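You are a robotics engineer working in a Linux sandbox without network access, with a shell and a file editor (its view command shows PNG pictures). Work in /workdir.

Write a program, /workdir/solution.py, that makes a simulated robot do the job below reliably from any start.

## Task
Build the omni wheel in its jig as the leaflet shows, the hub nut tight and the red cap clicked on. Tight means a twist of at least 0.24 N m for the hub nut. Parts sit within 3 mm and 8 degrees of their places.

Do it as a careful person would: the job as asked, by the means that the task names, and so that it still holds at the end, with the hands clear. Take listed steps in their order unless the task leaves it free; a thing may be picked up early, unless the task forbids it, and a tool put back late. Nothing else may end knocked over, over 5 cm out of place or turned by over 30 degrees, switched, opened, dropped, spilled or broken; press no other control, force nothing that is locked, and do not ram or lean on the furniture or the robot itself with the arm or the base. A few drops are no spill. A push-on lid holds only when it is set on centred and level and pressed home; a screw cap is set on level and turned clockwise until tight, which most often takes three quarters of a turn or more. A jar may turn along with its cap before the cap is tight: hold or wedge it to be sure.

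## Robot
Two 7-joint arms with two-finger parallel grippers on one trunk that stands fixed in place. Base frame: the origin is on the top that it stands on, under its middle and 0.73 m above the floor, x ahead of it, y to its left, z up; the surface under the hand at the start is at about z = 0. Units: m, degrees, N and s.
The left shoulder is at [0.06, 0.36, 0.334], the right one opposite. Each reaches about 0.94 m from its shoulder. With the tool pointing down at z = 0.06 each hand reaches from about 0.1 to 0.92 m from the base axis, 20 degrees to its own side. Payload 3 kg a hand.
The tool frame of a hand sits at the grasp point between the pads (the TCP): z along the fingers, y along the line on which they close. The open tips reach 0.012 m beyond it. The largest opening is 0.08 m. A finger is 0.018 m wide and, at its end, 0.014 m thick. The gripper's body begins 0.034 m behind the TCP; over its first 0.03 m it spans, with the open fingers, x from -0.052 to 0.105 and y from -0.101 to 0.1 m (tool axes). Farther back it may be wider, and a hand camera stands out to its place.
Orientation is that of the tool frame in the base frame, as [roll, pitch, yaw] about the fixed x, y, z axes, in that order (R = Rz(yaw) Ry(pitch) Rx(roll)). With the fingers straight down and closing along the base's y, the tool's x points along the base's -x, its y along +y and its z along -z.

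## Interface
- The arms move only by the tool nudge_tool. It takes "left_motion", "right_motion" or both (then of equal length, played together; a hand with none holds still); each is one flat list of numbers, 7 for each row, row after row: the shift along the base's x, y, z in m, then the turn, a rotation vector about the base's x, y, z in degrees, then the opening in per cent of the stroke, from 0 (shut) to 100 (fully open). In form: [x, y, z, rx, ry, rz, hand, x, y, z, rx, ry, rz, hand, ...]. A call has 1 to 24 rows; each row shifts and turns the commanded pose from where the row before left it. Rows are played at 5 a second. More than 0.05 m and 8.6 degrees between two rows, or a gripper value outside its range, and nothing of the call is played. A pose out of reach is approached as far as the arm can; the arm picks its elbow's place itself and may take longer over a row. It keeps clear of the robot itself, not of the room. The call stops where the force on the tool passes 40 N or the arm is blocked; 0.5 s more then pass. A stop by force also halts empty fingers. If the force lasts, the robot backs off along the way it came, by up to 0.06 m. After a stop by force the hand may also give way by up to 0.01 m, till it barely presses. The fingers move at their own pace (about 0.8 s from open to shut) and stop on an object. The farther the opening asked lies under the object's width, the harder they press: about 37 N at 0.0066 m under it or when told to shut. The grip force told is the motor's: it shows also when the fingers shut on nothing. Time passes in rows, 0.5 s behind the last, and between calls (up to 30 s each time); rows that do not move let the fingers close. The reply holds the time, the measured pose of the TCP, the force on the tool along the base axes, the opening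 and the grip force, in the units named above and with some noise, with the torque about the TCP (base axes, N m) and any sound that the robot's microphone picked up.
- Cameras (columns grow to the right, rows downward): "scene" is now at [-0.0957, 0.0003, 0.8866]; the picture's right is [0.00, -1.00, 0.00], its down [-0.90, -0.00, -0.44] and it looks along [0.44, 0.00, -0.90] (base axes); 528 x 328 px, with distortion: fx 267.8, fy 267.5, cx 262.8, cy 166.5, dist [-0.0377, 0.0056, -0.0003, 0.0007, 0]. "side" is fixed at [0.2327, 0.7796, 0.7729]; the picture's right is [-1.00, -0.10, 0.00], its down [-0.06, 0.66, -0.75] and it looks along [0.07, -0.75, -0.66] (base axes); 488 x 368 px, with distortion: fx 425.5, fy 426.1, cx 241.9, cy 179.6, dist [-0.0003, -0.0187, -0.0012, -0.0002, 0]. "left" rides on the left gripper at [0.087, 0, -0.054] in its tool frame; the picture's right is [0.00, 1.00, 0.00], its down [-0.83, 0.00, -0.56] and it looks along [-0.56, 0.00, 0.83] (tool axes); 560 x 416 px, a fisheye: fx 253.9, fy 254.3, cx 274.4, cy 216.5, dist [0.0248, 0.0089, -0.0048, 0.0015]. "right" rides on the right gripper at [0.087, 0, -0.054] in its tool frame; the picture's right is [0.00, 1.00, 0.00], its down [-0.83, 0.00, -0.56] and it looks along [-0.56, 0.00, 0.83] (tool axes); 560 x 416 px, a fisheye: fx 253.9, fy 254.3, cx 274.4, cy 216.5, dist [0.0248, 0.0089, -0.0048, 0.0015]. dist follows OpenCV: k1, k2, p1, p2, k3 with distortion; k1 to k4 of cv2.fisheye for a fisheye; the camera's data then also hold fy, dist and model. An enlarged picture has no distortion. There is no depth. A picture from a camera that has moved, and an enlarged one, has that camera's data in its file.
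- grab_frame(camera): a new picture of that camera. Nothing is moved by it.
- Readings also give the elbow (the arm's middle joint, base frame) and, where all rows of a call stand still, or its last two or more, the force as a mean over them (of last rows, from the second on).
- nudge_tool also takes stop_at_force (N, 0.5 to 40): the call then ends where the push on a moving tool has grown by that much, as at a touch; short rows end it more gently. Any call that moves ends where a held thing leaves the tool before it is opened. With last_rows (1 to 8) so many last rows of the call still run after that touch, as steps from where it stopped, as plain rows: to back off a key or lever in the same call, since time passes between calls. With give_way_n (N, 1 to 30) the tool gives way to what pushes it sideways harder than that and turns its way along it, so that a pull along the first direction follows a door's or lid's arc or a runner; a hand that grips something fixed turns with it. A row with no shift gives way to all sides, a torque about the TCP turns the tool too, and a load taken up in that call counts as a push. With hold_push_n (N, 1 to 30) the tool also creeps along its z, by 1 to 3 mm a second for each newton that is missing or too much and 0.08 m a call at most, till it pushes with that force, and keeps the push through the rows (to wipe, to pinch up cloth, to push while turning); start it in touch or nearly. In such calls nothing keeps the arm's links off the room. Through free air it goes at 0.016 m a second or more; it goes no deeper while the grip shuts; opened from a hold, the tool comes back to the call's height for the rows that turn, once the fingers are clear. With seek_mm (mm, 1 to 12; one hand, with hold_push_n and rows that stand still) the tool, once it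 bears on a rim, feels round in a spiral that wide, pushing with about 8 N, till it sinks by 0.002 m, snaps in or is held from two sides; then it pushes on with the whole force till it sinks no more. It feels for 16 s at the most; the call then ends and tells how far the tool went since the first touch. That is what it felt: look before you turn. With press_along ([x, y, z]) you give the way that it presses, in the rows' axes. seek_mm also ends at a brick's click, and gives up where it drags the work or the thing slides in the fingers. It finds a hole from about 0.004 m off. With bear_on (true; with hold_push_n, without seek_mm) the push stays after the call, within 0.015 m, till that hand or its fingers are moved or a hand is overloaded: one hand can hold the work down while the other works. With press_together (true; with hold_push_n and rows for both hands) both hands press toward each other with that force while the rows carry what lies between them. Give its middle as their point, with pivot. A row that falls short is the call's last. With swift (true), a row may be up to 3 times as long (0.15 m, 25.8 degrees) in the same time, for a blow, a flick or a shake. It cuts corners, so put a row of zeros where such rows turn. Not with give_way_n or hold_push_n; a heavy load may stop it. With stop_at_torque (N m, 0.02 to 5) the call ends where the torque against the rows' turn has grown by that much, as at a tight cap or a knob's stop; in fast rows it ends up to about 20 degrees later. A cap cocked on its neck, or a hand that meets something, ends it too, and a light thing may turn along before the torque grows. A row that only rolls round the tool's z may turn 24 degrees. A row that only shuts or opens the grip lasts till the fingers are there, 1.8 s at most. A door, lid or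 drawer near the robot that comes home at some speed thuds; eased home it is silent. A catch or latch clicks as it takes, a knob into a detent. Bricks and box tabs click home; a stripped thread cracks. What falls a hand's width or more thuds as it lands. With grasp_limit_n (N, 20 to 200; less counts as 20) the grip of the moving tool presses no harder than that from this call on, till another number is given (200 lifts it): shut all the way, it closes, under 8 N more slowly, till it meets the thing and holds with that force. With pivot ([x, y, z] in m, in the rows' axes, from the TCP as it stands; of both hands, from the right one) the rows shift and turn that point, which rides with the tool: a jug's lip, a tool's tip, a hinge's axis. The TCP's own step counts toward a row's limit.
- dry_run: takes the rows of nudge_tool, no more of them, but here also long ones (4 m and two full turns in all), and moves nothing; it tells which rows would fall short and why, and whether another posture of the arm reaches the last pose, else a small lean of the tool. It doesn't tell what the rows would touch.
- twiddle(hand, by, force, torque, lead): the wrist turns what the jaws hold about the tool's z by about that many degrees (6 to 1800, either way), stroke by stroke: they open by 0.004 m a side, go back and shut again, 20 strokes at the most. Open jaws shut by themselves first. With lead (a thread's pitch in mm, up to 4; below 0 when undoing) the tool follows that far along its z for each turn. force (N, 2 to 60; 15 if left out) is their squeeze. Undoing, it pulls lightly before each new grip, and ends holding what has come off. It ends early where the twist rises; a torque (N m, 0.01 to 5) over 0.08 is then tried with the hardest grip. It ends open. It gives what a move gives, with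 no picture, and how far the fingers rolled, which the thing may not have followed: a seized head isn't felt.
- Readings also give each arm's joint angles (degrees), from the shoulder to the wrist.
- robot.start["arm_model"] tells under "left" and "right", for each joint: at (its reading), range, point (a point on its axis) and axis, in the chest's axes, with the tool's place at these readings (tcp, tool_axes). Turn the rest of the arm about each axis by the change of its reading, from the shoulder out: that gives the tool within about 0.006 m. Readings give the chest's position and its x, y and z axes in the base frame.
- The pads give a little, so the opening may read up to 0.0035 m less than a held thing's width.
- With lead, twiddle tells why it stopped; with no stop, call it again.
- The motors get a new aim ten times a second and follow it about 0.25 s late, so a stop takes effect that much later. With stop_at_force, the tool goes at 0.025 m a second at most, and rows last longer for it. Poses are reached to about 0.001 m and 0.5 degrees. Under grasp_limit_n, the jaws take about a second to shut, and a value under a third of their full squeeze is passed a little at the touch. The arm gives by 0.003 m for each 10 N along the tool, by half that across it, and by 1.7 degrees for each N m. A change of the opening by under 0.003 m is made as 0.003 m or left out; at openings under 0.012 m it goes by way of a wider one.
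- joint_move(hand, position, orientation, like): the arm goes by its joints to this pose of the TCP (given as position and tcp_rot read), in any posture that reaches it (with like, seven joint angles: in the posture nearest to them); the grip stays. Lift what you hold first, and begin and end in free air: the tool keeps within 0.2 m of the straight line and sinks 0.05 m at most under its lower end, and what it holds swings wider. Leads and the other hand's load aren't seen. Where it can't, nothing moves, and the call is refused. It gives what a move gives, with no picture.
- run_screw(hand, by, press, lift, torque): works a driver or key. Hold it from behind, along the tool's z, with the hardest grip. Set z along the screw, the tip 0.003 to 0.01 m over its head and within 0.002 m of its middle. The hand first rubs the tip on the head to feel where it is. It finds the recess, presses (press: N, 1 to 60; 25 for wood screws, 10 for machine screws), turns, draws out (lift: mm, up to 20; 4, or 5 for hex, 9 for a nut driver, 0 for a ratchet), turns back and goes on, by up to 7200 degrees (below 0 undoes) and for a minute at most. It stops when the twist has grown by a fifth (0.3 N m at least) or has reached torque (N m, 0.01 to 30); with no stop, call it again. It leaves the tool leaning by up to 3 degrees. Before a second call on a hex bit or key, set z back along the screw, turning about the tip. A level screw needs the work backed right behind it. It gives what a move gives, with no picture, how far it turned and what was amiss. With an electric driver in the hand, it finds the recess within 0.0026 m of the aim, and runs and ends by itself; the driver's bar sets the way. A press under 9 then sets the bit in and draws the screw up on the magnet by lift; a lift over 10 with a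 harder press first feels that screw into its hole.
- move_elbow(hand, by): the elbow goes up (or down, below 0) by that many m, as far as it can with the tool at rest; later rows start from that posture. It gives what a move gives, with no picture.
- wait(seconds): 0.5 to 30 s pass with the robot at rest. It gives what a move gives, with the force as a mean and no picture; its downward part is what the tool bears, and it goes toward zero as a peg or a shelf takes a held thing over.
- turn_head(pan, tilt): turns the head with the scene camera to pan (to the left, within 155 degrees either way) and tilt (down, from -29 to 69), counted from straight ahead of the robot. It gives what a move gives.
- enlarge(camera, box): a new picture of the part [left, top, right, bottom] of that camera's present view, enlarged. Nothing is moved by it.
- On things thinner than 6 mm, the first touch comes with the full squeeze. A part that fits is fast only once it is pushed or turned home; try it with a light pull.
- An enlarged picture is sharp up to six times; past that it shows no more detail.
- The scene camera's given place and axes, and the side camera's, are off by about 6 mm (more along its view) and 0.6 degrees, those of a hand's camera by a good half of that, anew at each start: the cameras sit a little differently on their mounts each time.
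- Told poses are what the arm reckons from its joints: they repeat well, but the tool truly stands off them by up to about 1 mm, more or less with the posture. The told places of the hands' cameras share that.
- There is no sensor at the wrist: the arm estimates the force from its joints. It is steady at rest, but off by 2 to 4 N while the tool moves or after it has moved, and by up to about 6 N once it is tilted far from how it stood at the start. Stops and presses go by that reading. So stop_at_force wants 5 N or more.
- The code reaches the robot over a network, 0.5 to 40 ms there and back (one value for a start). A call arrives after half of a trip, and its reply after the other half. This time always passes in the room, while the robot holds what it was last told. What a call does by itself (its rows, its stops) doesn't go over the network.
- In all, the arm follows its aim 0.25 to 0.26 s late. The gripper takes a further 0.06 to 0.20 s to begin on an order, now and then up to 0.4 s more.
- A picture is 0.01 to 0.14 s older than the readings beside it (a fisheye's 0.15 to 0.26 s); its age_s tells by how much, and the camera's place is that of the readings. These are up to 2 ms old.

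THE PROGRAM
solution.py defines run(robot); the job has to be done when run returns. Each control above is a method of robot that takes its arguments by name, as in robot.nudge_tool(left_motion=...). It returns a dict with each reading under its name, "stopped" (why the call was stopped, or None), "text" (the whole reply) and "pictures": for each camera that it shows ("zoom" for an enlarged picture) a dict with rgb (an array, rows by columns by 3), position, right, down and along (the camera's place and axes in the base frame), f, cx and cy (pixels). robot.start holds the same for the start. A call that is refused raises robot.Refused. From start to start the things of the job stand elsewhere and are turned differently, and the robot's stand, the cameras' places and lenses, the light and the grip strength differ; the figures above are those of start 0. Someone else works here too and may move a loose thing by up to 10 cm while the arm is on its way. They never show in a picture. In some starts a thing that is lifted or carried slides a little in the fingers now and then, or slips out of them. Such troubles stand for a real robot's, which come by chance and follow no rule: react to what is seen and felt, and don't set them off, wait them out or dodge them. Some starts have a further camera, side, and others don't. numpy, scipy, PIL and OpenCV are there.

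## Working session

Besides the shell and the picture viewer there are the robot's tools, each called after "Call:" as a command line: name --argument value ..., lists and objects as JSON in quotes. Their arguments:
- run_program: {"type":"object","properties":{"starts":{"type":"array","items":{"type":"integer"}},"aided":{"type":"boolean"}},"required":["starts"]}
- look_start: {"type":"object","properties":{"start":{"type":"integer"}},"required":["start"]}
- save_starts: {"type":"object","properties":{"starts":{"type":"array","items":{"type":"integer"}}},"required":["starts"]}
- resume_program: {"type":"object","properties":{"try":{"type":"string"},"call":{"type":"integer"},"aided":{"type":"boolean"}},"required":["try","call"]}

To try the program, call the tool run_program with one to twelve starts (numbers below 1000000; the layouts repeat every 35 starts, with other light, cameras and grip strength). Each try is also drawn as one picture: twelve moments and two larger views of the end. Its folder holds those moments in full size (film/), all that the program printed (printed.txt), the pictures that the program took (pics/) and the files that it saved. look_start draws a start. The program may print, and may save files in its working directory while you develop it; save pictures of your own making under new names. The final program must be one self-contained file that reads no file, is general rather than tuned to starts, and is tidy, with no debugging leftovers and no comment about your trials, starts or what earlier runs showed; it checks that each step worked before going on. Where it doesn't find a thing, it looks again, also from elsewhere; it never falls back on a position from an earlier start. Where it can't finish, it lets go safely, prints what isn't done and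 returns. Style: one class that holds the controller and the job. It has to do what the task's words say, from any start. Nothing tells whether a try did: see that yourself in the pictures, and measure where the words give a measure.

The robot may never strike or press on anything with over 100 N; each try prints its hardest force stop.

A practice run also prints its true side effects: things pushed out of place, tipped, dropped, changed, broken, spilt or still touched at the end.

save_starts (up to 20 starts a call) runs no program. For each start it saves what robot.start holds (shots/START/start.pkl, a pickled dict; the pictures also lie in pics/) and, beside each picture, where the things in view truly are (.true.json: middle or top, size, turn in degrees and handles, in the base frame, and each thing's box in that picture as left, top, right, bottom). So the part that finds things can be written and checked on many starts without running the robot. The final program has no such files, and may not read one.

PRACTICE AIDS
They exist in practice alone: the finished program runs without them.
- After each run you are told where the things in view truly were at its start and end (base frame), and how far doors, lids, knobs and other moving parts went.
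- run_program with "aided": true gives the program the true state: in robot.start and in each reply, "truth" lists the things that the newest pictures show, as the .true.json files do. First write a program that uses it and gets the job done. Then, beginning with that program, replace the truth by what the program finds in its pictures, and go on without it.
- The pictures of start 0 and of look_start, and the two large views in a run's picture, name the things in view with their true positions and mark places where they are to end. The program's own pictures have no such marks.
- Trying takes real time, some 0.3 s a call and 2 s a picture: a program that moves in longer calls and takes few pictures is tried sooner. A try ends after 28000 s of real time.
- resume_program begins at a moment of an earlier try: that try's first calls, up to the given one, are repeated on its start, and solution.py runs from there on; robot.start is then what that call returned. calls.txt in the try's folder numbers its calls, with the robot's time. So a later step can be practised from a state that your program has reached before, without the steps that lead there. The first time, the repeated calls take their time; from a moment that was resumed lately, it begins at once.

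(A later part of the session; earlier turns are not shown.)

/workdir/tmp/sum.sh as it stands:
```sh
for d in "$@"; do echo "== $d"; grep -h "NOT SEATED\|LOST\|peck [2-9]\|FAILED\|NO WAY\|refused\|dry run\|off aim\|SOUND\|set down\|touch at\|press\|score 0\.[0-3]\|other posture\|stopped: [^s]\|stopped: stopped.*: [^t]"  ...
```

Call:
run_program --starts '[156,157,162,164,170,174,177,178,179,181,183,187]'

```text
start 156: the program ran to its end; ended at 848 s after 582 calls; force stops 0; side effects: none; picture: runs/032_start156/film.png
truly, at the start (base frame, m): wheel hub middle [0.456, -0.263, 0.046], turned 80.0 degrees; roller carrier middle [0.138, -0.061, 0.008], turned 33.0 degrees; wheel roller middle [0.257, -0.247, 0.02], turned -90.0 degrees; wheel roller middle [0.257, -0.299, 0.02], turned -90.0 degrees; wheel roller middle [0.257, -0.351, 0.02], turned -90.0 degrees; wheel roller middle [0.257, -0.403, 0.02], turned -90.0 degrees; carrier cover middle [0.412, 0.096, 0.01], turned 28.0 degrees; roller carrier middle [0.214, 0.118, 0.008], turned -129.0 degrees; wheel roller middle [0.333, -0.247, 0.02], turned -90.0 degrees; wheel roller middle [0.333, -0.299, 0.02], turned -90.0 degrees; wheel roller middle [0.333, -0.351, 0.02], turned -90.0 degrees; wheel roller middle [0.333, -0.403, 0.02], turned -90.0 degrees; carrier cover middle [0.611, 0.16, 0.01], turned -130.0 degrees; hub nut middle [0.181, -0.207, 0.011], turned -44.0 degrees; hub cap middle [0.441, -0.195, 0.007], turned 96.0 degrees; wheel leaflet middle [0.622, -0.17, 0.133], turned -91.0 degrees
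truly, at the end (base frame, m): wheel hub middle [0.33, -0.1, 0.054], turned 89.0 degrees; roller carrier middle [0.33, -0.1, 0.026], turned 87.0 degrees; wheel roller middle [0.328, -0.142, 0.031], turned -93.0 degrees; wheel roller middle [0.332, -0.058, 0.031], turned -93.0 degrees; wheel roller middle [0.359, -0.13, 0.066], turned -46.0 degrees; wheel roller middle [0.3, -0.129, 0.066], turned 44.0 degrees; carrier cover middle [0.33, -0.1, 0.044], turned -3.0 degrees; roller carrier middle [0.33, -0.1, 0.062], turned -136.0 degrees; wheel roller middle [0.288, -0.098, 0.031], turned 177.0 degrees; wheel roller middle [0.371, -0.102, 0.031], turned -3.0 degrees; wheel roller middle [0.36, -0.071, 0.066], turned -136.0 degrees; wheel roller middle [0.301, -0.07, 0.066], turned 134.0 degrees; carrier cover middle [0.33, -0.1, 0.08], turned -136.0 degrees; hub nut middle [0.33, -0.1, 0.1], turned -50.0 degrees; hub cap middle [0.33, -0.1, 0.11], turned 95.0 degrees
truly, parts that move: second left window handle turns from 0 (shut) to 90 (open) degrees: 0 at the start, 0 to 0 on the way, 0 at the end
The wheel is built; the nut bore a twist of 0.55 N m.

start 157: the program ran to its end; ended at 903 s after 662 calls; force stops 0; side effects: none; picture: runs/032_start157/film.png
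truly, at the start (base frame, m): wheel hub middle [0.146, -0.257, 0.046], turned -34.0 degrees; roller carrier middle [0.142, 0.091, 0.008], turned 16.0 degrees; wheel roller middle [0.264, -0.023, 0.02], turned -95.0 degrees; wheel roller middle [0.259, -0.075, 0.02], turned -95.0 degrees; wheel roller middle [0.255, -0.127, 0.02], turned -95.0 degrees; wheel roller middle [0.251, -0.179, 0.02], turned -95.0 degrees; carrier cover middle [0.395, 0.274, 0.01], turned 169.0 degrees; roller carrier middle [0.236, 0.294, 0.008], turned -3.0 degrees; wheel roller middle [0.339, -0.03, 0.02], turned -95.0 degrees; wheel roller middle [0.335, -0.081, 0.02], turned -95.0 degrees; wheel roller middle [0.331, -0.133, 0.02], turned -95.0 degrees; wheel roller middle [0.326, -0.185, 0.02], turned -95.0 degrees; carrier cover middle [0.371, 0.459, 0.01], turned -28.0 degrees; hub nut middle [0.448, -0.093, 0.011], turned 105.0 degrees; hub cap middle [0.172, -0.083, 0.007], turned 73.0 degrees; wheel leaflet middle [0.62, 0.041, 0.133], turned -98.0 degrees
truly, at the end (base frame, m): wheel hub middle [0.33, 0.1, 0.054], turned -91.0 degrees; roller carrier middle [0.33, 0.1, 0.026], turned 0.0 degrees; wheel roller middle [0.372, 0.099, 0.031], turned 0.0 degrees; wheel roller middle [0.301, 0.13, 0.066], turned -46.0 degrees; wheel roller middle [0.359, 0.07, 0.066], turned -46.0 degrees; wheel roller middle [0.359, 0.129, 0.066], turned -136.0 degrees; carrier cover middle [0.33, 0.1, 0.044], turned 179.0 degrees; roller carrier middle [0.33, 0.1, 0.062], turned -46.0 degrees; wheel roller middle [0.33, 0.141, 0.031], turned -90.0 degrees; wheel roller middle [0.288, 0.1, 0.031], turned 0.0 degrees; wheel roller middle [0.33, 0.058, 0.031], turned -90.0 degrees; wheel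 roller middle [0.3, 0.072, 0.066], turned -136.0 degrees; carrier cover middle [0.33, 0.1, 0.08], turned -46.0 degrees; hub nut middle [0.33, 0.1, 0.1], turned 80.0 degrees; hub cap middle [0.33, 0.1, 0.11], turned 104.0 degrees
The wheel is built; the nut bore a twist of 0.53 N m.

start 162: the program ran to its end; ended at 892 s after 616 calls; force stops 0; side effects: none; picture: runs/032_start162/film.png
truly, at the start (base frame, m): wheel hub middle [0.518, -0.457, 0.046], turned 128.0 degrees; roller carrier middle [0.11, -0.162, 0.008], turned -73.0 degrees; wheel roller middle [0.3, -0.28, 0.02], turned -80.0 degrees; wheel roller middle [0.308, -0.331, 0.02], turned -80.0 degrees; wheel roller middle [0.317, -0.383, 0.02], turned -80.0 degrees; wheel roller middle [0.325, -0.434, 0.02], turned -80.0 degrees; carrier cover middle [0.302, 0.063, 0.01], turned -86.0 degrees; roller carrier middle [0.126, 0.172, 0.008], turned 114.0 degrees; wheel roller middle [0.374, -0.268, 0.02], turned -80.0 degrees; wheel roller middle [0.383, -0.319, 0.02], turned -80.0 degrees; wheel roller middle [0.392, -0.37, 0.02], turned -80.0 degrees; wheel roller middle [0.4, -0.421, 0.02], turned -80.0 degrees; carrier cover middle [0.444, 0.19, 0.01], turned -67.0 degrees; hub nut middle [0.11, -0.485, 0.011], turned -72.0 degrees; hub cap middle [0.228, -0.407, 0.007], turned -141.0 degrees; wheel leaflet middle [0.612, -0.161, 0.133], turned -85.0 degrees
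truly, at the end (base frame, m): wheel hub middle [0.33, -0.15, 0.054], turned 179.0 degrees; roller carrier middle [0.33, -0.15, 0.026], turned -89.0 degrees; wheel roller middle [0.372, -0.15, 0.031], turned 1.0 degrees; wheel roller middle [0.301, -0.12, 0.066], turned -46.0 degrees; wheel roller middle [0.3, -0.179, 0.066], turned -136.0 degrees; wheel roller middle [0.36, -0.18, 0.066], turned 134.0 degrees; carrier cover middle [0.33, -0.15, 0.044], turned -89.0 degrees; roller carrier middle [0.33, -0.15, 0.062], turned 44.0 degrees; wheel roller middle [0.331, -0.192, 0.031], turned -89.0 degrees; wheel roller middle [0.288, -0.151, 0.031], turned -179.0 degrees; wheel roller middle [0.36, -0.121, 0.066], turned 44.0 degrees; wheel roller middle [0.329, -0.108, 0.031], turned 91.0 degrees; carrier cover middle [0.33, -0.15, 0.08], turned -136.0 degrees; hub nut middle [0.33, -0.15, 0.1], turned 84.0 degrees; hub cap middle [0.33, -0.15, 0.11], turned 171.0 degrees
The wheel is built; the nut bore a twist of 0.53 N m.

start 164: the program ran to its end; ended at 869 s after 603 calls; force stops 0; side effects: none; picture: runs/032_start164/film.png
truly, at the start (base frame, m): wheel hub middle [0.442, -0.131, 0.046], turned -2.0 degrees; roller carrier middle [0.159, 0.067, 0.008], turned 83.0 degrees; wheel roller middle [0.184, -0.188, 0.02], turned -80.0 degrees; wheel roller middle [0.193, -0.24, 0.02], turned -80.0 degrees; wheel roller middle [0.202, -0.291, 0.02], turned -80.0 degrees; wheel roller middle [0.211, -0.342, 0.02], turned -80.0 degrees; carrier cover middle [0.389, 0.169, 0.01], turned 128.0 degrees; roller carrier middle [0.147, 0.228, 0.008], turned -166.0 degrees; wheel roller middle [0.259, -0.175, 0.02], turned -80.0 degrees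; wheel roller middle [0.268, -0.227, 0.02], turned -80.0 degrees; wheel roller middle [0.277, -0.278, 0.02], turned -80.0 degrees; wheel roller middle [0.285, -0.329, 0.02], turned -80.0 degrees; carrier cover middle [0.442, 0.328, 0.01], turned 138.0 degrees; hub nut middle [0.166, -0.054, 0.011], turned 133.0 degrees; hub cap middle [0.274, -0.1, 0.007], turned -129.0 degrees; wheel leaflet middle [0.615, -0.099, 0.133], turned -82.0 degrees
truly, at the end (base frame, m): wheel hub middle [0.33, 0.0, 0.054], turned -1.0 degrees; roller carrier middle [0.33, 0.0, 0.026], turned 88.0 degrees; wheel roller middle [0.288, 0.001, 0.031], turned -2.0 degrees; wheel roller middle [0.301, 0.03, 0.066], turned 134.0 degrees; wheel roller middle [0.3, -0.028, 0.066], turned -136.0 degrees; wheel roller middle [0.359, -0.03, 0.066], turned -46.0 degrees; carrier cover middle [0.33, 0.0, 0.044], turned 89.0 degrees; roller carrier middle [0.33, 0.0, 0.062], turned -136.0 degrees; wheel roller middle [0.371, -0.001, 0.031], turned -2.0 degrees; wheel roller middle [0.331, 0.042, 0.031], turned -91.0 degrees; wheel roller middle [0.329, -0.042, 0.031], turned -92.0 degrees; wheel roller middle [0.36, 0.029, 0.066], turned -136.0 degrees; carrier cover middle [0.33, 0.0, 0.08], turned 134.0 degrees; hub nut middle [0.33, 0.0, 0.1], turned 138.0 degrees; hub cap middle [0.33, 0.0, 0.11], turned -114.0 degrees
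The wheel is built; the nut bore a twist of 0.49 N m.

start 170: the program ran to its end; ended at 859 s after 588 calls; force stops 0; side effects: none; picture: runs/032_start170/film.png
truly, at the start (base frame, m): wheel hub middle [0.363, -0.063, 0.046], turned 94.0 degrees; roller carrier middle [0.059, 0.14, 0.008], turned 143.0 degrees; wheel roller middle [0.197, -0.115, 0.02], turned -83.0 degrees; wheel roller middle [0.203, -0.167, 0.02], turned -83.0 degrees; wheel roller middle [0.209, -0.218, 0.02], turned -83.0 degrees; wheel roller middle [0.215, -0.27, 0.02], turned -83.0 degrees; carrier cover middle [0.296, 0.242, 0.01], turned 115.0 degrees; roller carrier middle [0.282, 0.474, 0.008], turned 130.0 degrees; wheel roller middle [0.272, -0.106, 0.02], turned -83.0 degrees; wheel roller middle [0.278, -0.158, 0.02], turned -83.0 degrees; wheel roller middle [0.284, -0.209, 0.02], turned -83.0 degrees; wheel roller middle [0.29, -0.261, 0.02], turned -83.0 degrees; carrier cover middle [0.467, 0.378, 0.01], turned 123.0 degrees; hub nut middle [0.174, 0.133, 0.011], turned 96.0 degrees; hub cap middle [0.322, -0.35, 0.007], turned -117.0 degrees; wheel leaflet middle [0.567, -0.014, 0.133], turned -98.0 degrees
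truly, at the end (base frame, m): wheel hub middle [0.28, 0.05, 0.054], turned 90.0 degrees; roller carrier middle [0.28, 0.05, 0.026], turned 91.0 degrees; wheel roller middle [0.322, 0.051, 0.031], turned 1.0 degrees; wheel roller middle [0.279, 0.091, 0.031], turned -89.0 degrees; wheel roller middle [0.309, 0.08, 0.066], turned -133.0 degrees; wheel roller middle [0.251, 0.019, 0.066], turned -133.0 degrees; carrier cover middle [0.28, 0.05, 0.044], turned 91.0 degrees; roller carrier middle [0.28, 0.05, 0.062], turned -133.0 degrees; wheel roller middle [0.238, 0.049, 0.031], turned 1.0 degrees; wheel roller middle [0.281, 0.008, 0.031], turned -89.0 degrees; wheel roller middle [0.311, 0.022, 0.066], turned -43.0 degrees; wheel roller middle [0.25, 0.079, 0.066], turned -43.0 degrees; carrier cover middle [0.28, 0.05, 0.08], turned 47.0 degrees; hub nut middle [0.28, 0.05, 0.1], turned 59.0 degrees; hub cap middle [0.28, 0.05, 0.11], turned -101.0 degrees
truly, parts that move: second left window handle turns from 0 (shut) to 90 (open) degrees: 0 at the start, 0 to 0 on the way, 0 at the end
The wheel is built; the nut bore a twist of 0.47 N m.

start 174: the program ran to its end; ended at 829 s after 537 calls; force stops 0; side effects: none; picture: runs/032_start174/film.png
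truly, at the start (base frame, m): wheel hub middle [0.45, 0.069, 0.046], turned 96.0 degrees; roller carrier middle [0.118, 0.143, 0.008], turned 94.0 degrees; wheel roller middle [0.211, -0.13, 0.02], turned -113.0 degrees; wheel roller middle [0.191, -0.178, 0.02], turned -113.0 degrees; wheel roller middle [0.17, -0.226, 0.02], turned -113.0 degrees; wheel roller middle [0.15, -0.274, 0.02], turned -113.0 degrees; carrier cover middle [0.402, 0.226, 0.01], turned -88.0 degrees; roller carrier middle [0.244, 0.354, 0.008], turned 124.0 degrees; wheel roller middle [0.281, -0.16, 0.02], turned -113.0 degrees; wheel roller middle [0.261, -0.208, 0.02], turned -113.0 degrees; wheel roller middle [0.24, -0.256, 0.02], turned -113.0 degrees; wheel roller middle [0.22, -0.303, 0.02], turned -113.0 degrees; carrier cover middle [0.413, 0.38, 0.01], turned -28.0 degrees; hub nut middle [0.209, 0.106, 0.011], turned 8.0 degrees; hub cap middle [0.357, -0.315, 0.007], turned 83.0 degrees; wheel leaflet middle [0.606, -0.04, 0.133], turned -91.0 degrees
truly, at the end (base frame, m): wheel hub middle [0.33, 0.0, 0.054], turned 89.0 degrees; roller carrier middle [0.33, 0.0, 0.026], turned 90.0 degrees; wheel roller middle [0.33, 0.041, 0.031], turned -90.0 degrees; wheel roller middle [0.372, 0.0, 0.031], turned 0.0 degrees; wheel roller middle [0.302, -0.03, 0.066], turned -135.0 degrees; wheel roller middle [0.36, 0.03, 0.066], turned -135.0 degrees; carrier cover middle [0.33, 0.0, 0.044], turned -90.0 degrees; roller carrier middle [0.33, 0.0, 0.062], turned 45.0 degrees; wheel roller middle [0.289, 0.0, 0.031], turned 180.0 degrees; wheel roller middle [0.331, -0.042, 0.031], turned -90.0 degrees; wheel roller middle [0.301, 0.029, 0.066], turned -45.0 degrees; wheel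 roller middle [0.36, -0.029, 0.066], turned 136.0 degrees; carrier cover middle [0.33, 0.0, 0.08], turned -45.0 degrees; hub nut middle [0.33, 0.0, 0.1], turned -41.0 degrees; hub cap middle [0.33, 0.0, 0.11], turned 99.0 degrees
The wheel is built; the nut bore a twist of 0.45 N m.

start 177: the program ran to its end; ended at 829 s after 548 calls; force stops 0; side effects: none; picture: runs/032_start177/film.png
truly, at the start (base frame, m): wheel hub middle [0.741, -0.075, 0.046], turned -75.0 degrees; roller carrier middle [0.194, -0.222, 0.008], turned -7.0 degrees; wheel roller middle [0.523, -0.099, 0.02], turned 4.0 degrees; wheel roller middle [0.575, -0.095, 0.02], turned 4.0 degrees; wheel roller middle [0.627, -0.092, 0.02], turned 4.0 degrees; wheel roller middle [0.679, -0.089, 0.02], turned 4.0 degrees; carrier cover middle [0.155, 0.005, 0.01], turned -173.0 degrees; roller carrier middle [0.011, -0.169, 0.008], turned 8.0 degrees; wheel roller middle [0.518, -0.023, 0.02], turned 4.0 degrees; wheel roller middle [0.57, -0.019, 0.02], turned 4.0 degrees; wheel roller middle [0.622, -0.016, 0.02], turned 4.0 degrees; wheel roller middle [0.674, -0.013, 0.02], turned 4.0 degrees; carrier cover middle [0.08, 0.164, 0.01], turned 18.0 degrees; hub nut middle [0.662, 0.103, 0.011], turned 17.0 degrees; hub cap middle [0.332, -0.195, 0.007], turned 176.0 degrees; wheel leaflet middle [0.422, 0.278, 0.133], turned -4.0 degrees
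truly, at the end (base frame, m): wheel hub middle [0.35, -0.02, 0.054], turned -91.0 degrees; roller carrier middle [0.35, -0.02, 0.026], turned -1.0 degrees; wheel roller middle [0.309, -0.02, 0.031], turned 179.0 degrees; wheel roller middle [0.351, 0.021, 0.031], turned 89.0 degrees; wheel roller middle [0.378, -0.05, 0.066], turned -46.0 degrees; wheel roller middle [0.321, 0.01, 0.066], turned -46.0 degrees; carrier cover middle [0.35, -0.02, 0.044], turned 179.0 degrees; roller carrier middle [0.35, -0.02, 0.062], turned 134.0 degrees; wheel roller middle [0.35, -0.062, 0.031], turned -91.0 degrees; wheel roller middle [0.392, -0.021, 0.031], turned -1.0 degrees; wheel roller middle [0.319, -0.049, 0.066], turned 44.0 degrees; wheel roller middle [0.38, 0.009, 0.066], turned 44.0 degrees; carrier cover middle [0.35, -0.02, 0.08], turned -47.0 degrees; hub nut middle [0.35, -0.02, 0.1], turned 12.0 degrees; hub cap middle [0.35, -0.02, 0.11], turned -169.0 degrees; second left window handle middle [0.041, 0.579, 0.447], turned to 0.0 degrees (shut 0.0, open 90.0)
truly, parts that move: second left window handle turns from 0 (shut) to 90 (open) degrees: 0 at the start, 0 to 0 on the way, 0 at the end
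The wheel is built; the nut bore a twist of 0.52 N m.

start 178: the program ran to its end; ended at 1032 s after 808 calls; force stops 0; side effects: none; picture: runs/032_start178/film.png
truly, at the start (base frame, m): wheel hub middle [0.303, -0.471, 0.046], turned 101.0 degrees; roller carrier middle [0.196, -0.02, 0.008], turned -151.0 degrees; wheel roller middle [0.26, -0.23, 0.02], turned -93.0 degrees; wheel roller middle [0.257, -0.282, 0.02], turned -93.0 degrees; wheel roller middle [0.254, -0.334, 0.02], turned -93.0 degrees; wheel roller middle [0.251, -0.386, 0.02], turned -93.0 degrees; carrier cover middle [0.335, 0.052, 0.01], turned -1.0 degrees; roller carrier middle [0.158, 0.227, 0.008], turned -154.0 degrees; wheel roller middle [0.335, -0.234, 0.02], turned -93.0 degrees; wheel roller middle [0.332, -0.286, 0.02], turned -93.0 degrees; wheel roller middle [0.33, -0.338, 0.02], turned -93.0 degrees; wheel roller middle [0.327, -0.39, 0.02], turned -93.0 degrees; carrier cover middle [0.44, 0.208, 0.01], turned 127.0 degrees; hub nut middle [0.148, -0.24, 0.011], turned 6.0 degrees; hub cap middle [0.451, -0.394, 0.007], turned -10.0 degrees; wheel leaflet middle [0.626, -0.117, 0.133], turned -87.0 degrees
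truly, at the end (base frame, m): wheel hub middle [0.33, -0.1, 0.054], turned -180.0 degrees; roller carrier middle [0.33, -0.1, 0.026], turned -178.0 degrees; wheel roller middle [0.371, -0.099, 0.031], turned 2.0 degrees; wheel roller middle [0.329, -0.058, 0.031], turned -89.0 degrees; wheel roller middle [0.3, -0.129, 0.066], turned 45.0 degrees; wheel roller middle [0.36, -0.129, 0.066], turned -45.0 degrees; carrier cover middle [0.33, -0.1, 0.044], turned 0.0 degrees; roller carrier middle [0.33, -0.099, 0.062], turned 135.0 degrees; wheel roller middle [0.331, -0.141, 0.031], turned -88.0 degrees; wheel roller middle [0.288, -0.1, 0.031], turned -178.0 degrees; wheel roller middle [0.359, -0.07, 0.066], turned -135.0 degrees; wheel roller middle [0.3, -0.07, 0.066], turned -45.0 degrees; carrier cover middle [0.33, -0.1, 0.08], turned 135.0 degrees; hub nut middle [0.33, -0.1, 0.1], turned 16.0 degrees; hub cap middle [0.33, -0.1, 0.11], turned 34.0 degrees
The wheel is built; the nut bore a twist of 0.46 N m.

start 179: the program ran to its end; ended at 872 s after 602 calls; force stops 0; side effects: none; picture: runs/032_start179/film.png
truly, at the start (base frame, m): wheel hub middle [0.131, -0.245, 0.046], turned 166.0 degrees; roller carrier middle [0.182, 0.109, 0.008], turned -166.0 degrees; wheel roller middle [0.278, -0.305, 0.02], turned -103.0 degrees; wheel roller middle [0.266, -0.355, 0.02], turned -103.0 degrees; wheel roller middle [0.254, -0.406, 0.02], turned -103.0 degrees; wheel roller middle [0.242, -0.456, 0.02], turned -103.0 degrees; carrier cover middle [0.341, 0.06, 0.01], turned -168.0 degrees; roller carrier middle [0.217, 0.251, 0.008], turned 24.0 degrees; wheel roller middle [0.352, -0.322, 0.02], turned -103.0 degrees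; wheel roller middle [0.34, -0.373, 0.02], turned -103.0 degrees; wheel roller middle [0.328, -0.423, 0.02], turned -103.0 degrees; wheel roller middle [0.316, -0.474, 0.02], turned -103.0 degrees; carrier cover middle [0.376, 0.206, 0.01], turned 152.0 degrees; hub nut middle [0.16, -0.155, 0.011], turned -156.0 degrees; hub cap middle [0.415, -0.376, 0.007], turned -91.0 degrees; wheel leaflet middle [0.588, -0.151, 0.133], turned -86.0 degrees
truly, at the end (base frame, m): wheel hub middle [0.28, -0.15, 0.054], turned 180.0 degrees; roller carrier middle [0.28, -0.15, 0.026], turned 90.0 degrees; wheel roller middle [0.28, -0.193, 0.031], turned -90.0 degrees; wheel roller middle [0.28, -0.109, 0.031], turned -90.0 degrees; wheel roller middle [0.31, -0.179, 0.066], turned 135.0 degrees; wheel roller middle [0.25, -0.18, 0.066], turned 45.0 degrees; carrier cover middle [0.28, -0.15, 0.044], turned -180.0 degrees; roller carrier middle [0.28, -0.15, 0.062], turned -45.0 degrees; wheel roller middle [0.239, -0.15, 0.031], turned -180.0 degrees; wheel roller middle [0.322, -0.15, 0.031], turned 0.0 degrees; wheel roller middle [0.31, -0.12, 0.066], turned -135.0 degrees; wheel roller middle [0.25, -0.121, 0.066], turned 135.0 degrees; carrier cover middle [0.28, -0.15, 0.08], turned 135.0 degrees; hub nut middle [0.28, -0.15, 0.1], turned -162.0 degrees; hub cap middle [0.28, -0.15, 0.11], turned -76.0 degrees
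The wheel is built; the nut bore a twist of 0.50 N m.

start 181: the program ran to its end; ended at 895 s after 584 calls; force stops 0; side effects: none; picture: runs/032_start181/film.png
truly, at the start (base frame, m): wheel hub middle [0.112, -0.231, 0.046], turned -14.0 degrees; roller carrier middle [0.233, 0.09, 0.008], turned 83.0 degrees; wheel roller middle [0.297, -0.215, 0.02], turned -91.0 degrees; wheel roller middle [0.296, -0.267, 0.02], turned -91.0 degrees; wheel roller middle [0.295, -0.319, 0.02], turned -91.0 degrees; wheel roller middle [0.293, -0.371, 0.02], turned -91.0 degrees; carrier cover middle [0.387, 0.03, 0.01], turned -89.0 degrees; roller carrier middle [0.259, 0.241, 0.008], turned 87.0 degrees; wheel roller middle [0.373, -0.217, 0.02], turned -91.0 degrees; wheel roller middle [0.372, -0.269, 0.02], turned -91.0 degrees; wheel roller middle [0.371, -0.321, 0.02], turned -91.0 degrees; wheel roller middle [0.369, -0.373, 0.02], turned -91.0 degrees; carrier cover middle [0.457, 0.3, 0.01], turned 12.0 degrees; hub nut middle [0.186, -0.349, 0.011], turned -88.0 degrees; hub cap middle [0.438, -0.412, 0.007], turned -4.0 degrees; wheel leaflet middle [0.578, -0.111, 0.133], turned -90.0 degrees
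truly, at the end (base frame, m): wheel hub middle [0.33, -0.1, 0.054], turned 0.0 degrees; roller carrier middle [0.33, -0.1, 0.026], turned 90.0 degrees; wheel roller middle [0.359, -0.13, 0.066], turned -45.0 degrees; wheel roller middle [0.329, -0.141, 0.031], turned -90.0 degrees; wheel roller middle [0.359, -0.071, 0.066], turned -135.0 degrees; wheel roller middle [0.3, -0.07, 0.066], turned -45.0 degrees; carrier cover middle [0.33, -0.1, 0.044], turned -90.0 degrees; roller carrier middle [0.33, -0.1, 0.062], turned 45.0 degrees; wheel roller middle [0.33, -0.058, 0.031], turned -90.0 degrees; wheel roller middle [0.288, -0.099, 0.031], turned 180.0 degrees; wheel roller middle [0.371, -0.1, 0.031], turned 0.0 degrees; wheel roller middle [0.3, -0.13, 0.066], turned -135.0 degrees; carrier cover middle [0.33, -0.1, 0.08], turned -45.0 degrees; hub nut middle [0.33, -0.1, 0.1], turned 89.0 degrees; hub cap middle [0.33, -0.1, 0.11], turned 57.0 degrees
truly, parts that move: second left window handle turns from 0 (shut) to 90 (open) degrees: 0 at the start, 0 to 0 on the way, 0 at the end
The wheel is built; the nut bore a twist of 0.53 N m.

start 183: the program ran to its end; ended at 825 s after 572 calls; force stops 0; side effects: none; picture: runs/032_start183/film.png
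truly, at the start (base frame, m): wheel hub middle [0.138, -0.053, 0.046], turned 13.0 degrees; roller carrier middle [0.186, 0.097, 0.008], turned -174.0 degrees; wheel roller middle [0.275, -0.177, 0.02], turned -113.0 degrees; wheel roller middle [0.255, -0.225, 0.02], turned -113.0 degrees; wheel roller middle [0.234, -0.273, 0.02], turned -113.0 degrees; wheel roller middle [0.214, -0.32, 0.02], turned -113.0 degrees; carrier cover middle [0.374, 0.092, 0.01], turned 140.0 degrees; roller carrier middle [0.04, 0.17, 0.008], turned 24.0 degrees; wheel roller middle [0.345, -0.207, 0.02], turned -113.0 degrees; wheel roller middle [0.325, -0.254, 0.02], turned -113.0 degrees; wheel roller middle [0.304, -0.302, 0.02], turned -113.0 degrees; wheel roller middle [0.284, -0.35, 0.02], turned -113.0 degrees; carrier cover middle [0.271, 0.321, 0.01], turned -128.0 degrees; hub nut middle [0.433, -0.074, 0.011], turned -150.0 degrees; hub cap middle [0.273, -0.504, 0.007], turned -43.0 degrees; wheel leaflet middle [0.59, -0.04, 0.133], turned -90.0 degrees
truly, at the end (base frame, m): wheel hub middle [0.28, -0.05, 0.054], turned -1.0 degrees; roller carrier middle [0.28, -0.05, 0.026], turned 179.0 degrees; wheel roller middle [0.239, -0.049, 0.031], turned 179.0 degrees; wheel roller middle [0.322, -0.051, 0.031], turned -1.0 degrees; wheel roller middle [0.251, -0.02, 0.066], turned -45.0 degrees; wheel roller middle [0.31, -0.079, 0.066], turned 135.0 degrees; carrier cover middle [0.28, -0.05, 0.044], turned 89.0 degrees; roller carrier middle [0.28, -0.05, 0.062], turned 45.0 degrees; wheel roller middle [0.281, -0.008, 0.031], turned -91.0 degrees; wheel roller middle [0.28, -0.092, 0.031], turned -91.0 degrees; wheel roller middle [0.31, -0.02, 0.066], turned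 -135.0 degrees; wheel roller middle [0.251, -0.08, 0.066], turned -135.0 degrees; carrier cover middle [0.28, -0.05, 0.08], turned -135.0 degrees; hub nut middle [0.28, -0.05, 0.1], turned -156.0 degrees; hub cap middle [0.28, -0.05, 0.11], turned -176.0 degrees
The wheel is built; the nut bore a twist of 0.54 N m.

start 187: the program ran to its end; ended at 988 s after 681 calls; force stops 0; side effects: none; picture: runs/032_start187/film.png
truly, at the start (base frame, m): wheel hub middle [0.395, 0.244, 0.046], turned -155.0 degrees; roller carrier middle [0.024, 0.497, 0.008], turned 66.0 degrees; wheel roller middle [0.122, 0.107, 0.02], turned -79.0 degrees; wheel roller middle [0.132, 0.056, 0.02], turned -79.0 degrees; wheel roller middle [0.142, 0.005, 0.02], turned -79.0 degrees; wheel roller middle [0.153, -0.046, 0.02], turned -79.0 degrees; carrier cover middle [0.314, 0.395, 0.01], turned -169.0 degrees; roller carrier middle [0.28, 0.569, 0.008], turned 87.0 degrees; wheel roller middle [0.197, 0.122, 0.02], turned -79.0 degrees; wheel roller middle [0.207, 0.071, 0.02], turned -79.0 degrees; wheel roller middle [0.217, 0.02, 0.02], turned -79.0 degrees; wheel roller middle [0.227, -0.031, 0.02], turned -79.0 degrees; carrier cover middle [0.443, 0.587, 0.01], turned -14.0 degrees; hub nut middle [0.292, -0.139, 0.011], turned 43.0 degrees; hub cap middle [0.399, -0.055, 0.007], turned 21.0 degrees; wheel leaflet middle [0.557, 0.268, 0.133], turned -93.0 degrees
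truly, at the end (base frame, m): wheel hub middle [0.28, 0.25, 0.054], turned 180.0 degrees; roller carrier middle [0.28, 0.25, 0.026], turned -91.0 degrees; wheel roller middle [0.311, 0.28, 0.066], turned -135.0 degrees; wheel roller middle [0.25, 0.221, 0.066], turned -135.0 degrees; wheel roller middle [0.309, 0.22, 0.066], turned -46.0 degrees; wheel roller middle [0.251, 0.28, 0.066], turned -45.0 degrees; carrier cover middle [0.28, 0.25, 0.044], turned 179.0 degrees; roller carrier middle [0.28, 0.25, 0.062], turned 45.0 degrees; wheel roller middle [0.281, 0.292, 0.031], turned -92.0 degrees; wheel roller middle [0.239, 0.251, 0.031], turned -2.0 degrees; wheel roller middle [0.279, 0.207, 0.031], turned 89.0 degrees; wheel roller middle [0.322, 0.248, 0.031], turned 178.0 degrees; carrier cover middle [0.28, 0.25, 0.08], turned 45.0 degrees; hub nut middle [0.28, 0.25, 0.1], turned 45.0 degrees; hub cap middle [0.28, 0.25, 0.11], turned 52.0 degrees
truly, parts that move: second right window handle turns from 0 (shut) to 90 (open) degrees: 0 at the start, 0 to 0 on the way, 0 at the end; second left window handle turns from 0 (shut) to 90 (open) degrees: 0 at the start, 0 to 0 on the way, 0 at the end
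The wheel is built; the nut bore a twist of 0.45 N m.
```

```bash
cd /workdir && bash tmp/sum.sh runs/032_* | grep -v "SOUND\|touch at\|press\|other posture\|twist" | cut -c1-140 | head -70; grep -h "dump 14" runs/032_*/log.txt | awk '{printf $5" "}'
```

```text
== runs/032_start156
 456.0      refused left [55.8 17.6 7.9 128.2 -4.4 34.8 -68.5] [67.7 31.7 7 97.5 3.9 31.8 -20] it found no way there; nothing moved
 457.1      refused left [64.6 26 7.5 104.2 1.7 36 -31.8] [67.7 31.7 7 97.5 3.9 31.8 -20] it found no way there; nothing moved
 458.9      refused left [53.4 34.9 2.2 104.6 -7.9 36.9 -28.8] [67.7 31.7 7 97.5 3.9 31.8 -20] it found no way there; nothing moved
 460.9      refused left [59.1 28.6 13.1 121.3 12.4 36.8 -16.4] [67.7 31.7 7 97.5 3.9 31.8 -20] it found no way there; nothing moved
 463.1      refused left [43.3 22.8 10.4 113.5 16.8 49.5 13] [67.7 31.7 7 97.5 3.9 31.8 -20] it found no way there; nothing moved
 463.1      NO WAY left [43.3 22.8 10.4 113.5 16.8 49.5 13] [67.7 31.7 7 97.5 3.9 31.8 -20]
 466.7      dry run: left hand would fall short: row 6 (row 6: the arm would meet the robot's body; short by 0.019 m and 0.0 degrees; no cle
 473.8      dry run: left hand would fall short: row 6 (row 6: the arm would meet the robot's body; short by 0.02 m and 0.0 degrees; no clea
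 477.3      dry run: left hand would fall short: row 3 (row 3: the arm would meet the robot's body; short by 0.019 m and 0.0 degrees; no cle
 479.4      dry run: left hand would fall short: row 4 (row 4: the arm would meet the robot's body; short by 0.015 m and 0.0 degrees; no cle
 481.9      dry run: left hand would fall short: row 3, 4 (row 3: the arm would meet the robot's body; short by 0.004 m and 0.0 degrees; no 
 501.8 set down roller 6 (334.6 -350.8 18.9 | -0.1 0.2 90.1) [67.4 56.7 2.3 67.5 -2.3 55.7 -110] 0.48
 560.3      stopped: (581.4 178.4 108.4 | 179.0 -3.0 151.5) stopped (left hand): the held thing left the tool; the commanded pose is now the
 560.3 LOST yellow cover (581.4 178.4 108.4 | 179.0 -3.0 151.5)
== runs/032_start157
  89.3      dry run: left hand would fall short: row 3, 4 (row 3: the arm would meet the robot's body; short by 0.009 m and 0.0 degrees; no 
 123.8    peck 2 height 8.22 err [0.2 0.2] [3.1 0.5 1.2]
 127.9    peck 3 height 8.40 err [-1 0.1] [2.7 0.5 1.5]
 131.8    peck 4 height 9.15 err [-0.4 1.2] [2 0.1 1.3]
 135.9    peck 5 height 9.19 err [-1 0.4] [1.3 1.3 0.7]
 140.1    peck 6 height 8.62 err [0.4 0.2] [2.9 0.1 2.1]
 144.1    peck 7 height 9.66 err [-0.3 1.2] [1.7 0.4 1.9]
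 148.2    peck 8 height 9.84 err [-1.2 -0.5] [1.9 1 2.4]
 152.3    peck 9 height 8.68 err [1.1 0.6] [0.9 1.2 2]
 186.0    peck 2 height 8.74 err [0.1 0.4] [1.8 0.2 0.9]
 190.3    peck 3 height 8.66 err [0.3 -0.4] [0.8 -0.5 2.3]
 194.4    peck 4 height 9.37 err [0.2 0.5] [1.8 0.5 1.1]
 198.5    peck 5 height 8.82 err [-0.8 -0.3] [2.2 -0.4 3]
 203.3    peck 6 height 1.57 err [2 -0.4] [2.1 1.6 2.6]
 417.5    see yellow carrier (227.5 283.4 0.0 | -0.0 0.0 0.9) off [-9.3 -8.7 0 -0 0 4] score 0.15 cover 1.00
== runs/032_start162
 135.2    peck 2 height 7.73 err [-0.4 -0] [0.4 -1.5 -0.2]
 139.0    peck 3 height 8.22 err [0.4 -0.9] [-1.9 -0.2 1.3]
 143.0    peck 4 height 7.97 err [0.2 0.2] [-1.7 -0.7 1.2]
 147.6    peck 5 height 0.41 err [-0.7 -0.5] [-0.4 -0.8 2.4]
 581.8 set down nut (180.0 -160.0 0.0 | 0.0 0.0 0.0) [60.2 12.5 15.2 152.8 -28.1 70.8 -5] 0.76
 822.4      refused left [52.2 67.4 59.8 49.3 -53.4 84.3 33.1] [48.1 78.9 80.5 49.8 -75.4 90 37] it found no way there; nothing moved
 822.4      refused left [52.2 67.4 59.8 49.3 -53.4 84.3 33.1] [51.4 70.6 67 48.3 -60.4 87.4 34] it found no way there; nothing moved
 822.4      refused left [52.2 67.4 59.8 49.3 -53.4 84.3 33.1] [51.4 70.6 67 48.3 -60.4 87.4 34] it found no way there; nothing moved
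 822.4      refused left [52.2 67.4 59.8 49.3 -53.4 84.3 33.1] [51.4 70.6 67 48.3 -60.4 87.4 34] it found no way there; nothing moved
 822.4      NO WAY left [52.2 67.4 59.8 49.3 -53.4 84.3 33.1] [48.1 78.9 80.5 49.8 -75.4 90 37]
 842.1 set down cap (180.0 -160.0 0.0 | 0.0 0.0 0.0) [57.7 29.3 16.1 118.9 7.6 47.8 37] 0.59
== runs/032_start164
 330.4 set down yellow carrier (260.0 180.0 0.0 | 0.0 0.0 0.0) [55.4 43 12.6 92.9 -1.6 63.7 22] 0.38
 466.3 set down roller 6 (285.7 -330.1 18.7 | 0.1 0.1 99.2) [53.6 53.9 19.8 76.2 4.3 56.7 -107] 0.58
 542.2 set down roller 5 (285.6 -331.7 18.3 | 0.3 -0.0 99.0) [49.3 55.9 26.1 75.3 -2.2 57.3 -104] 0.53
 560.5    see roller 5 (284.0 -329.1 18.5 | 0.4 -0.0 99.3) off [-1.5 0.6 -0 -0 -0 0.6] score 0.28 cover 0.87
== runs/032_start170
 105.2    peck 2 height 0.70 err [-0.4 0.3] [0.1 -0.2 -0.7]
 498.1 set down roller 5 (291.7 -261.5 18.7 | -0.0 0.1 96.5) [65.1 38.9 4.9 100.5 -4.7 40.8 -101] 0.47
 514.9    peck 2 height 1.05 err [0.3 0.1] [-0.8 2.4 2.2]
 583.2    peck 2 height -0.26 err [-0.3 0.2] [-1.2 1.3 0.1]
== runs/032_start174
 112.7    see blue carrier (127.7 148.1 0.1 | 0.0 -0.0 2.9) off [10.3 1.2 0.1 0 -0 -0.3] score 0.17 cover 1.00
== runs/032_start177
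 324.8      refused left [29.4 -17.7 11 140.2 -15.8 64.4 -0.8] [81.5 24.1 13 130.4 -11.9 26.5 22] it found no way there; nothing moved
 326.7      refused left [48.9 4.2 20.3 138.4 -8.7 48.3 9.6] [81.5 24.1 13 130.4 -11.9 26.5 22] it found no way there; nothing moved
 329.0      refused left [70.8 9.4 11.4 134.2 -6 41.8 12.3] [81.5 24.1 13 130.4 -11.9 26.5 22] it found no way there; nothing moved
 329.0      refused left [70.8 9.4 11.4 134.2 -6 41.8 12.3] [83.1 19.1 11.9 131 -7.6 30.5 19] it found no way there; nothing moved
 329.0      refused left [70.8 9.4 11.4 134.2 -6 41.8 12.3] [83.1 19.1 11.9 131 -7.6 30.5 19] it found no way there; nothing moved
 329.0      NO WAY left [70.8 9.4 11.4 134.2 -6 41.8 12.3] [81.5 24.1 13 130.4 -11.9 26.5 22]
 350.1 set down yellow carrier (180.0 -120.0 0.0 | 0.0 0.0 0.0) [67.7 15.5 10 145.7 -8.1 19.2 -140] 1.02
== runs/032_start178
 109.1    peck 2 height 2.76 err [-0.4 2] [-0.2 1.6 -1.2]
 113.1    peck 3 height 2.33 err [-0.2 1.7] [-0.3 3.9 0.2]
 117.1    peck 4 height 2.62 err [-0.3 1.9] [-0.5 1.9 -1]
 121.4    peck 5 height 2.57 err [-0.3 2.2] [0.8 2 0]
 125.3    peck 6 height 2.49 err [-0.2 1.4] [2.2 1.7 0.2]
 129.4    peck 7 height 1.66 err [-0.3 0] [0.1 -1.5 1.2]
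347 361 346 346 360 359 346 346 346 347 347 346 
```

```bash
cd /workdir && ls && wc -l src/*.py solution.py && ls runs | tail -30 && ls tmp/drop.json 2>&1; cat build.py; cat tmp/sum.sh
```

```text
build.py
dev
old
pics
runs
shots
solution.py
src
start0
tmp
    93 src/a_geom.py
   209 src/b_shapes.py
   265 src/c_vision.py
   123 src/d_arm.py
   119 src/e_parts.py
   921 src/f_job.py
  1738 solution.py
  3468 total
027_start133
027_start136
027_start137
028_start105
028_start107
028_start117
028_start131
028_start133
028_start136
029_start107
029_start117
030_start140
030_start142
030_start143
030_start146
030_start148
030_start151
031_start152
032_start156
032_start157
032_start162
032_start164
032_start170
032_start174
032_start177
032_start178
032_start179
032_start181
032_start183
032_start187
ls: cannot access 'tmp/drop.json': No such file or directory
import sys,glob,re
src='\n\n'.join(open(f).read().rstrip('\n')+'\n' for f in sorted(glob.glob('/workdir/src/[a-z]_*.py')))
if 'final' in sys.argv:
    src='\n'.join(l for l in src.split('\n') if not l.endswith('#DBG'))
    src=re.sub(r'\n{3,}(?= )','\n\n',src); src=re.sub(r'\n{4,}','\n\n\n',src)
open('/workdir/solution.py','w').write(src); compile(src,'solution.py','exec'); print(len(src.split('\n')),'lines')
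for d in "$@"; do echo "== $d"; grep -h "NOT SEATED\|LOST\|peck [2-9]\|FAILED\|NO WAY\|refused\|dry run\|off aim\|SOUND\|set down\|touch at\|press\|score 0\.[0-3]\|other posture\|stopped: [^s]\|stopped: stopped.*: [^t]" $d/log.txt | cut -c1-170; done
```

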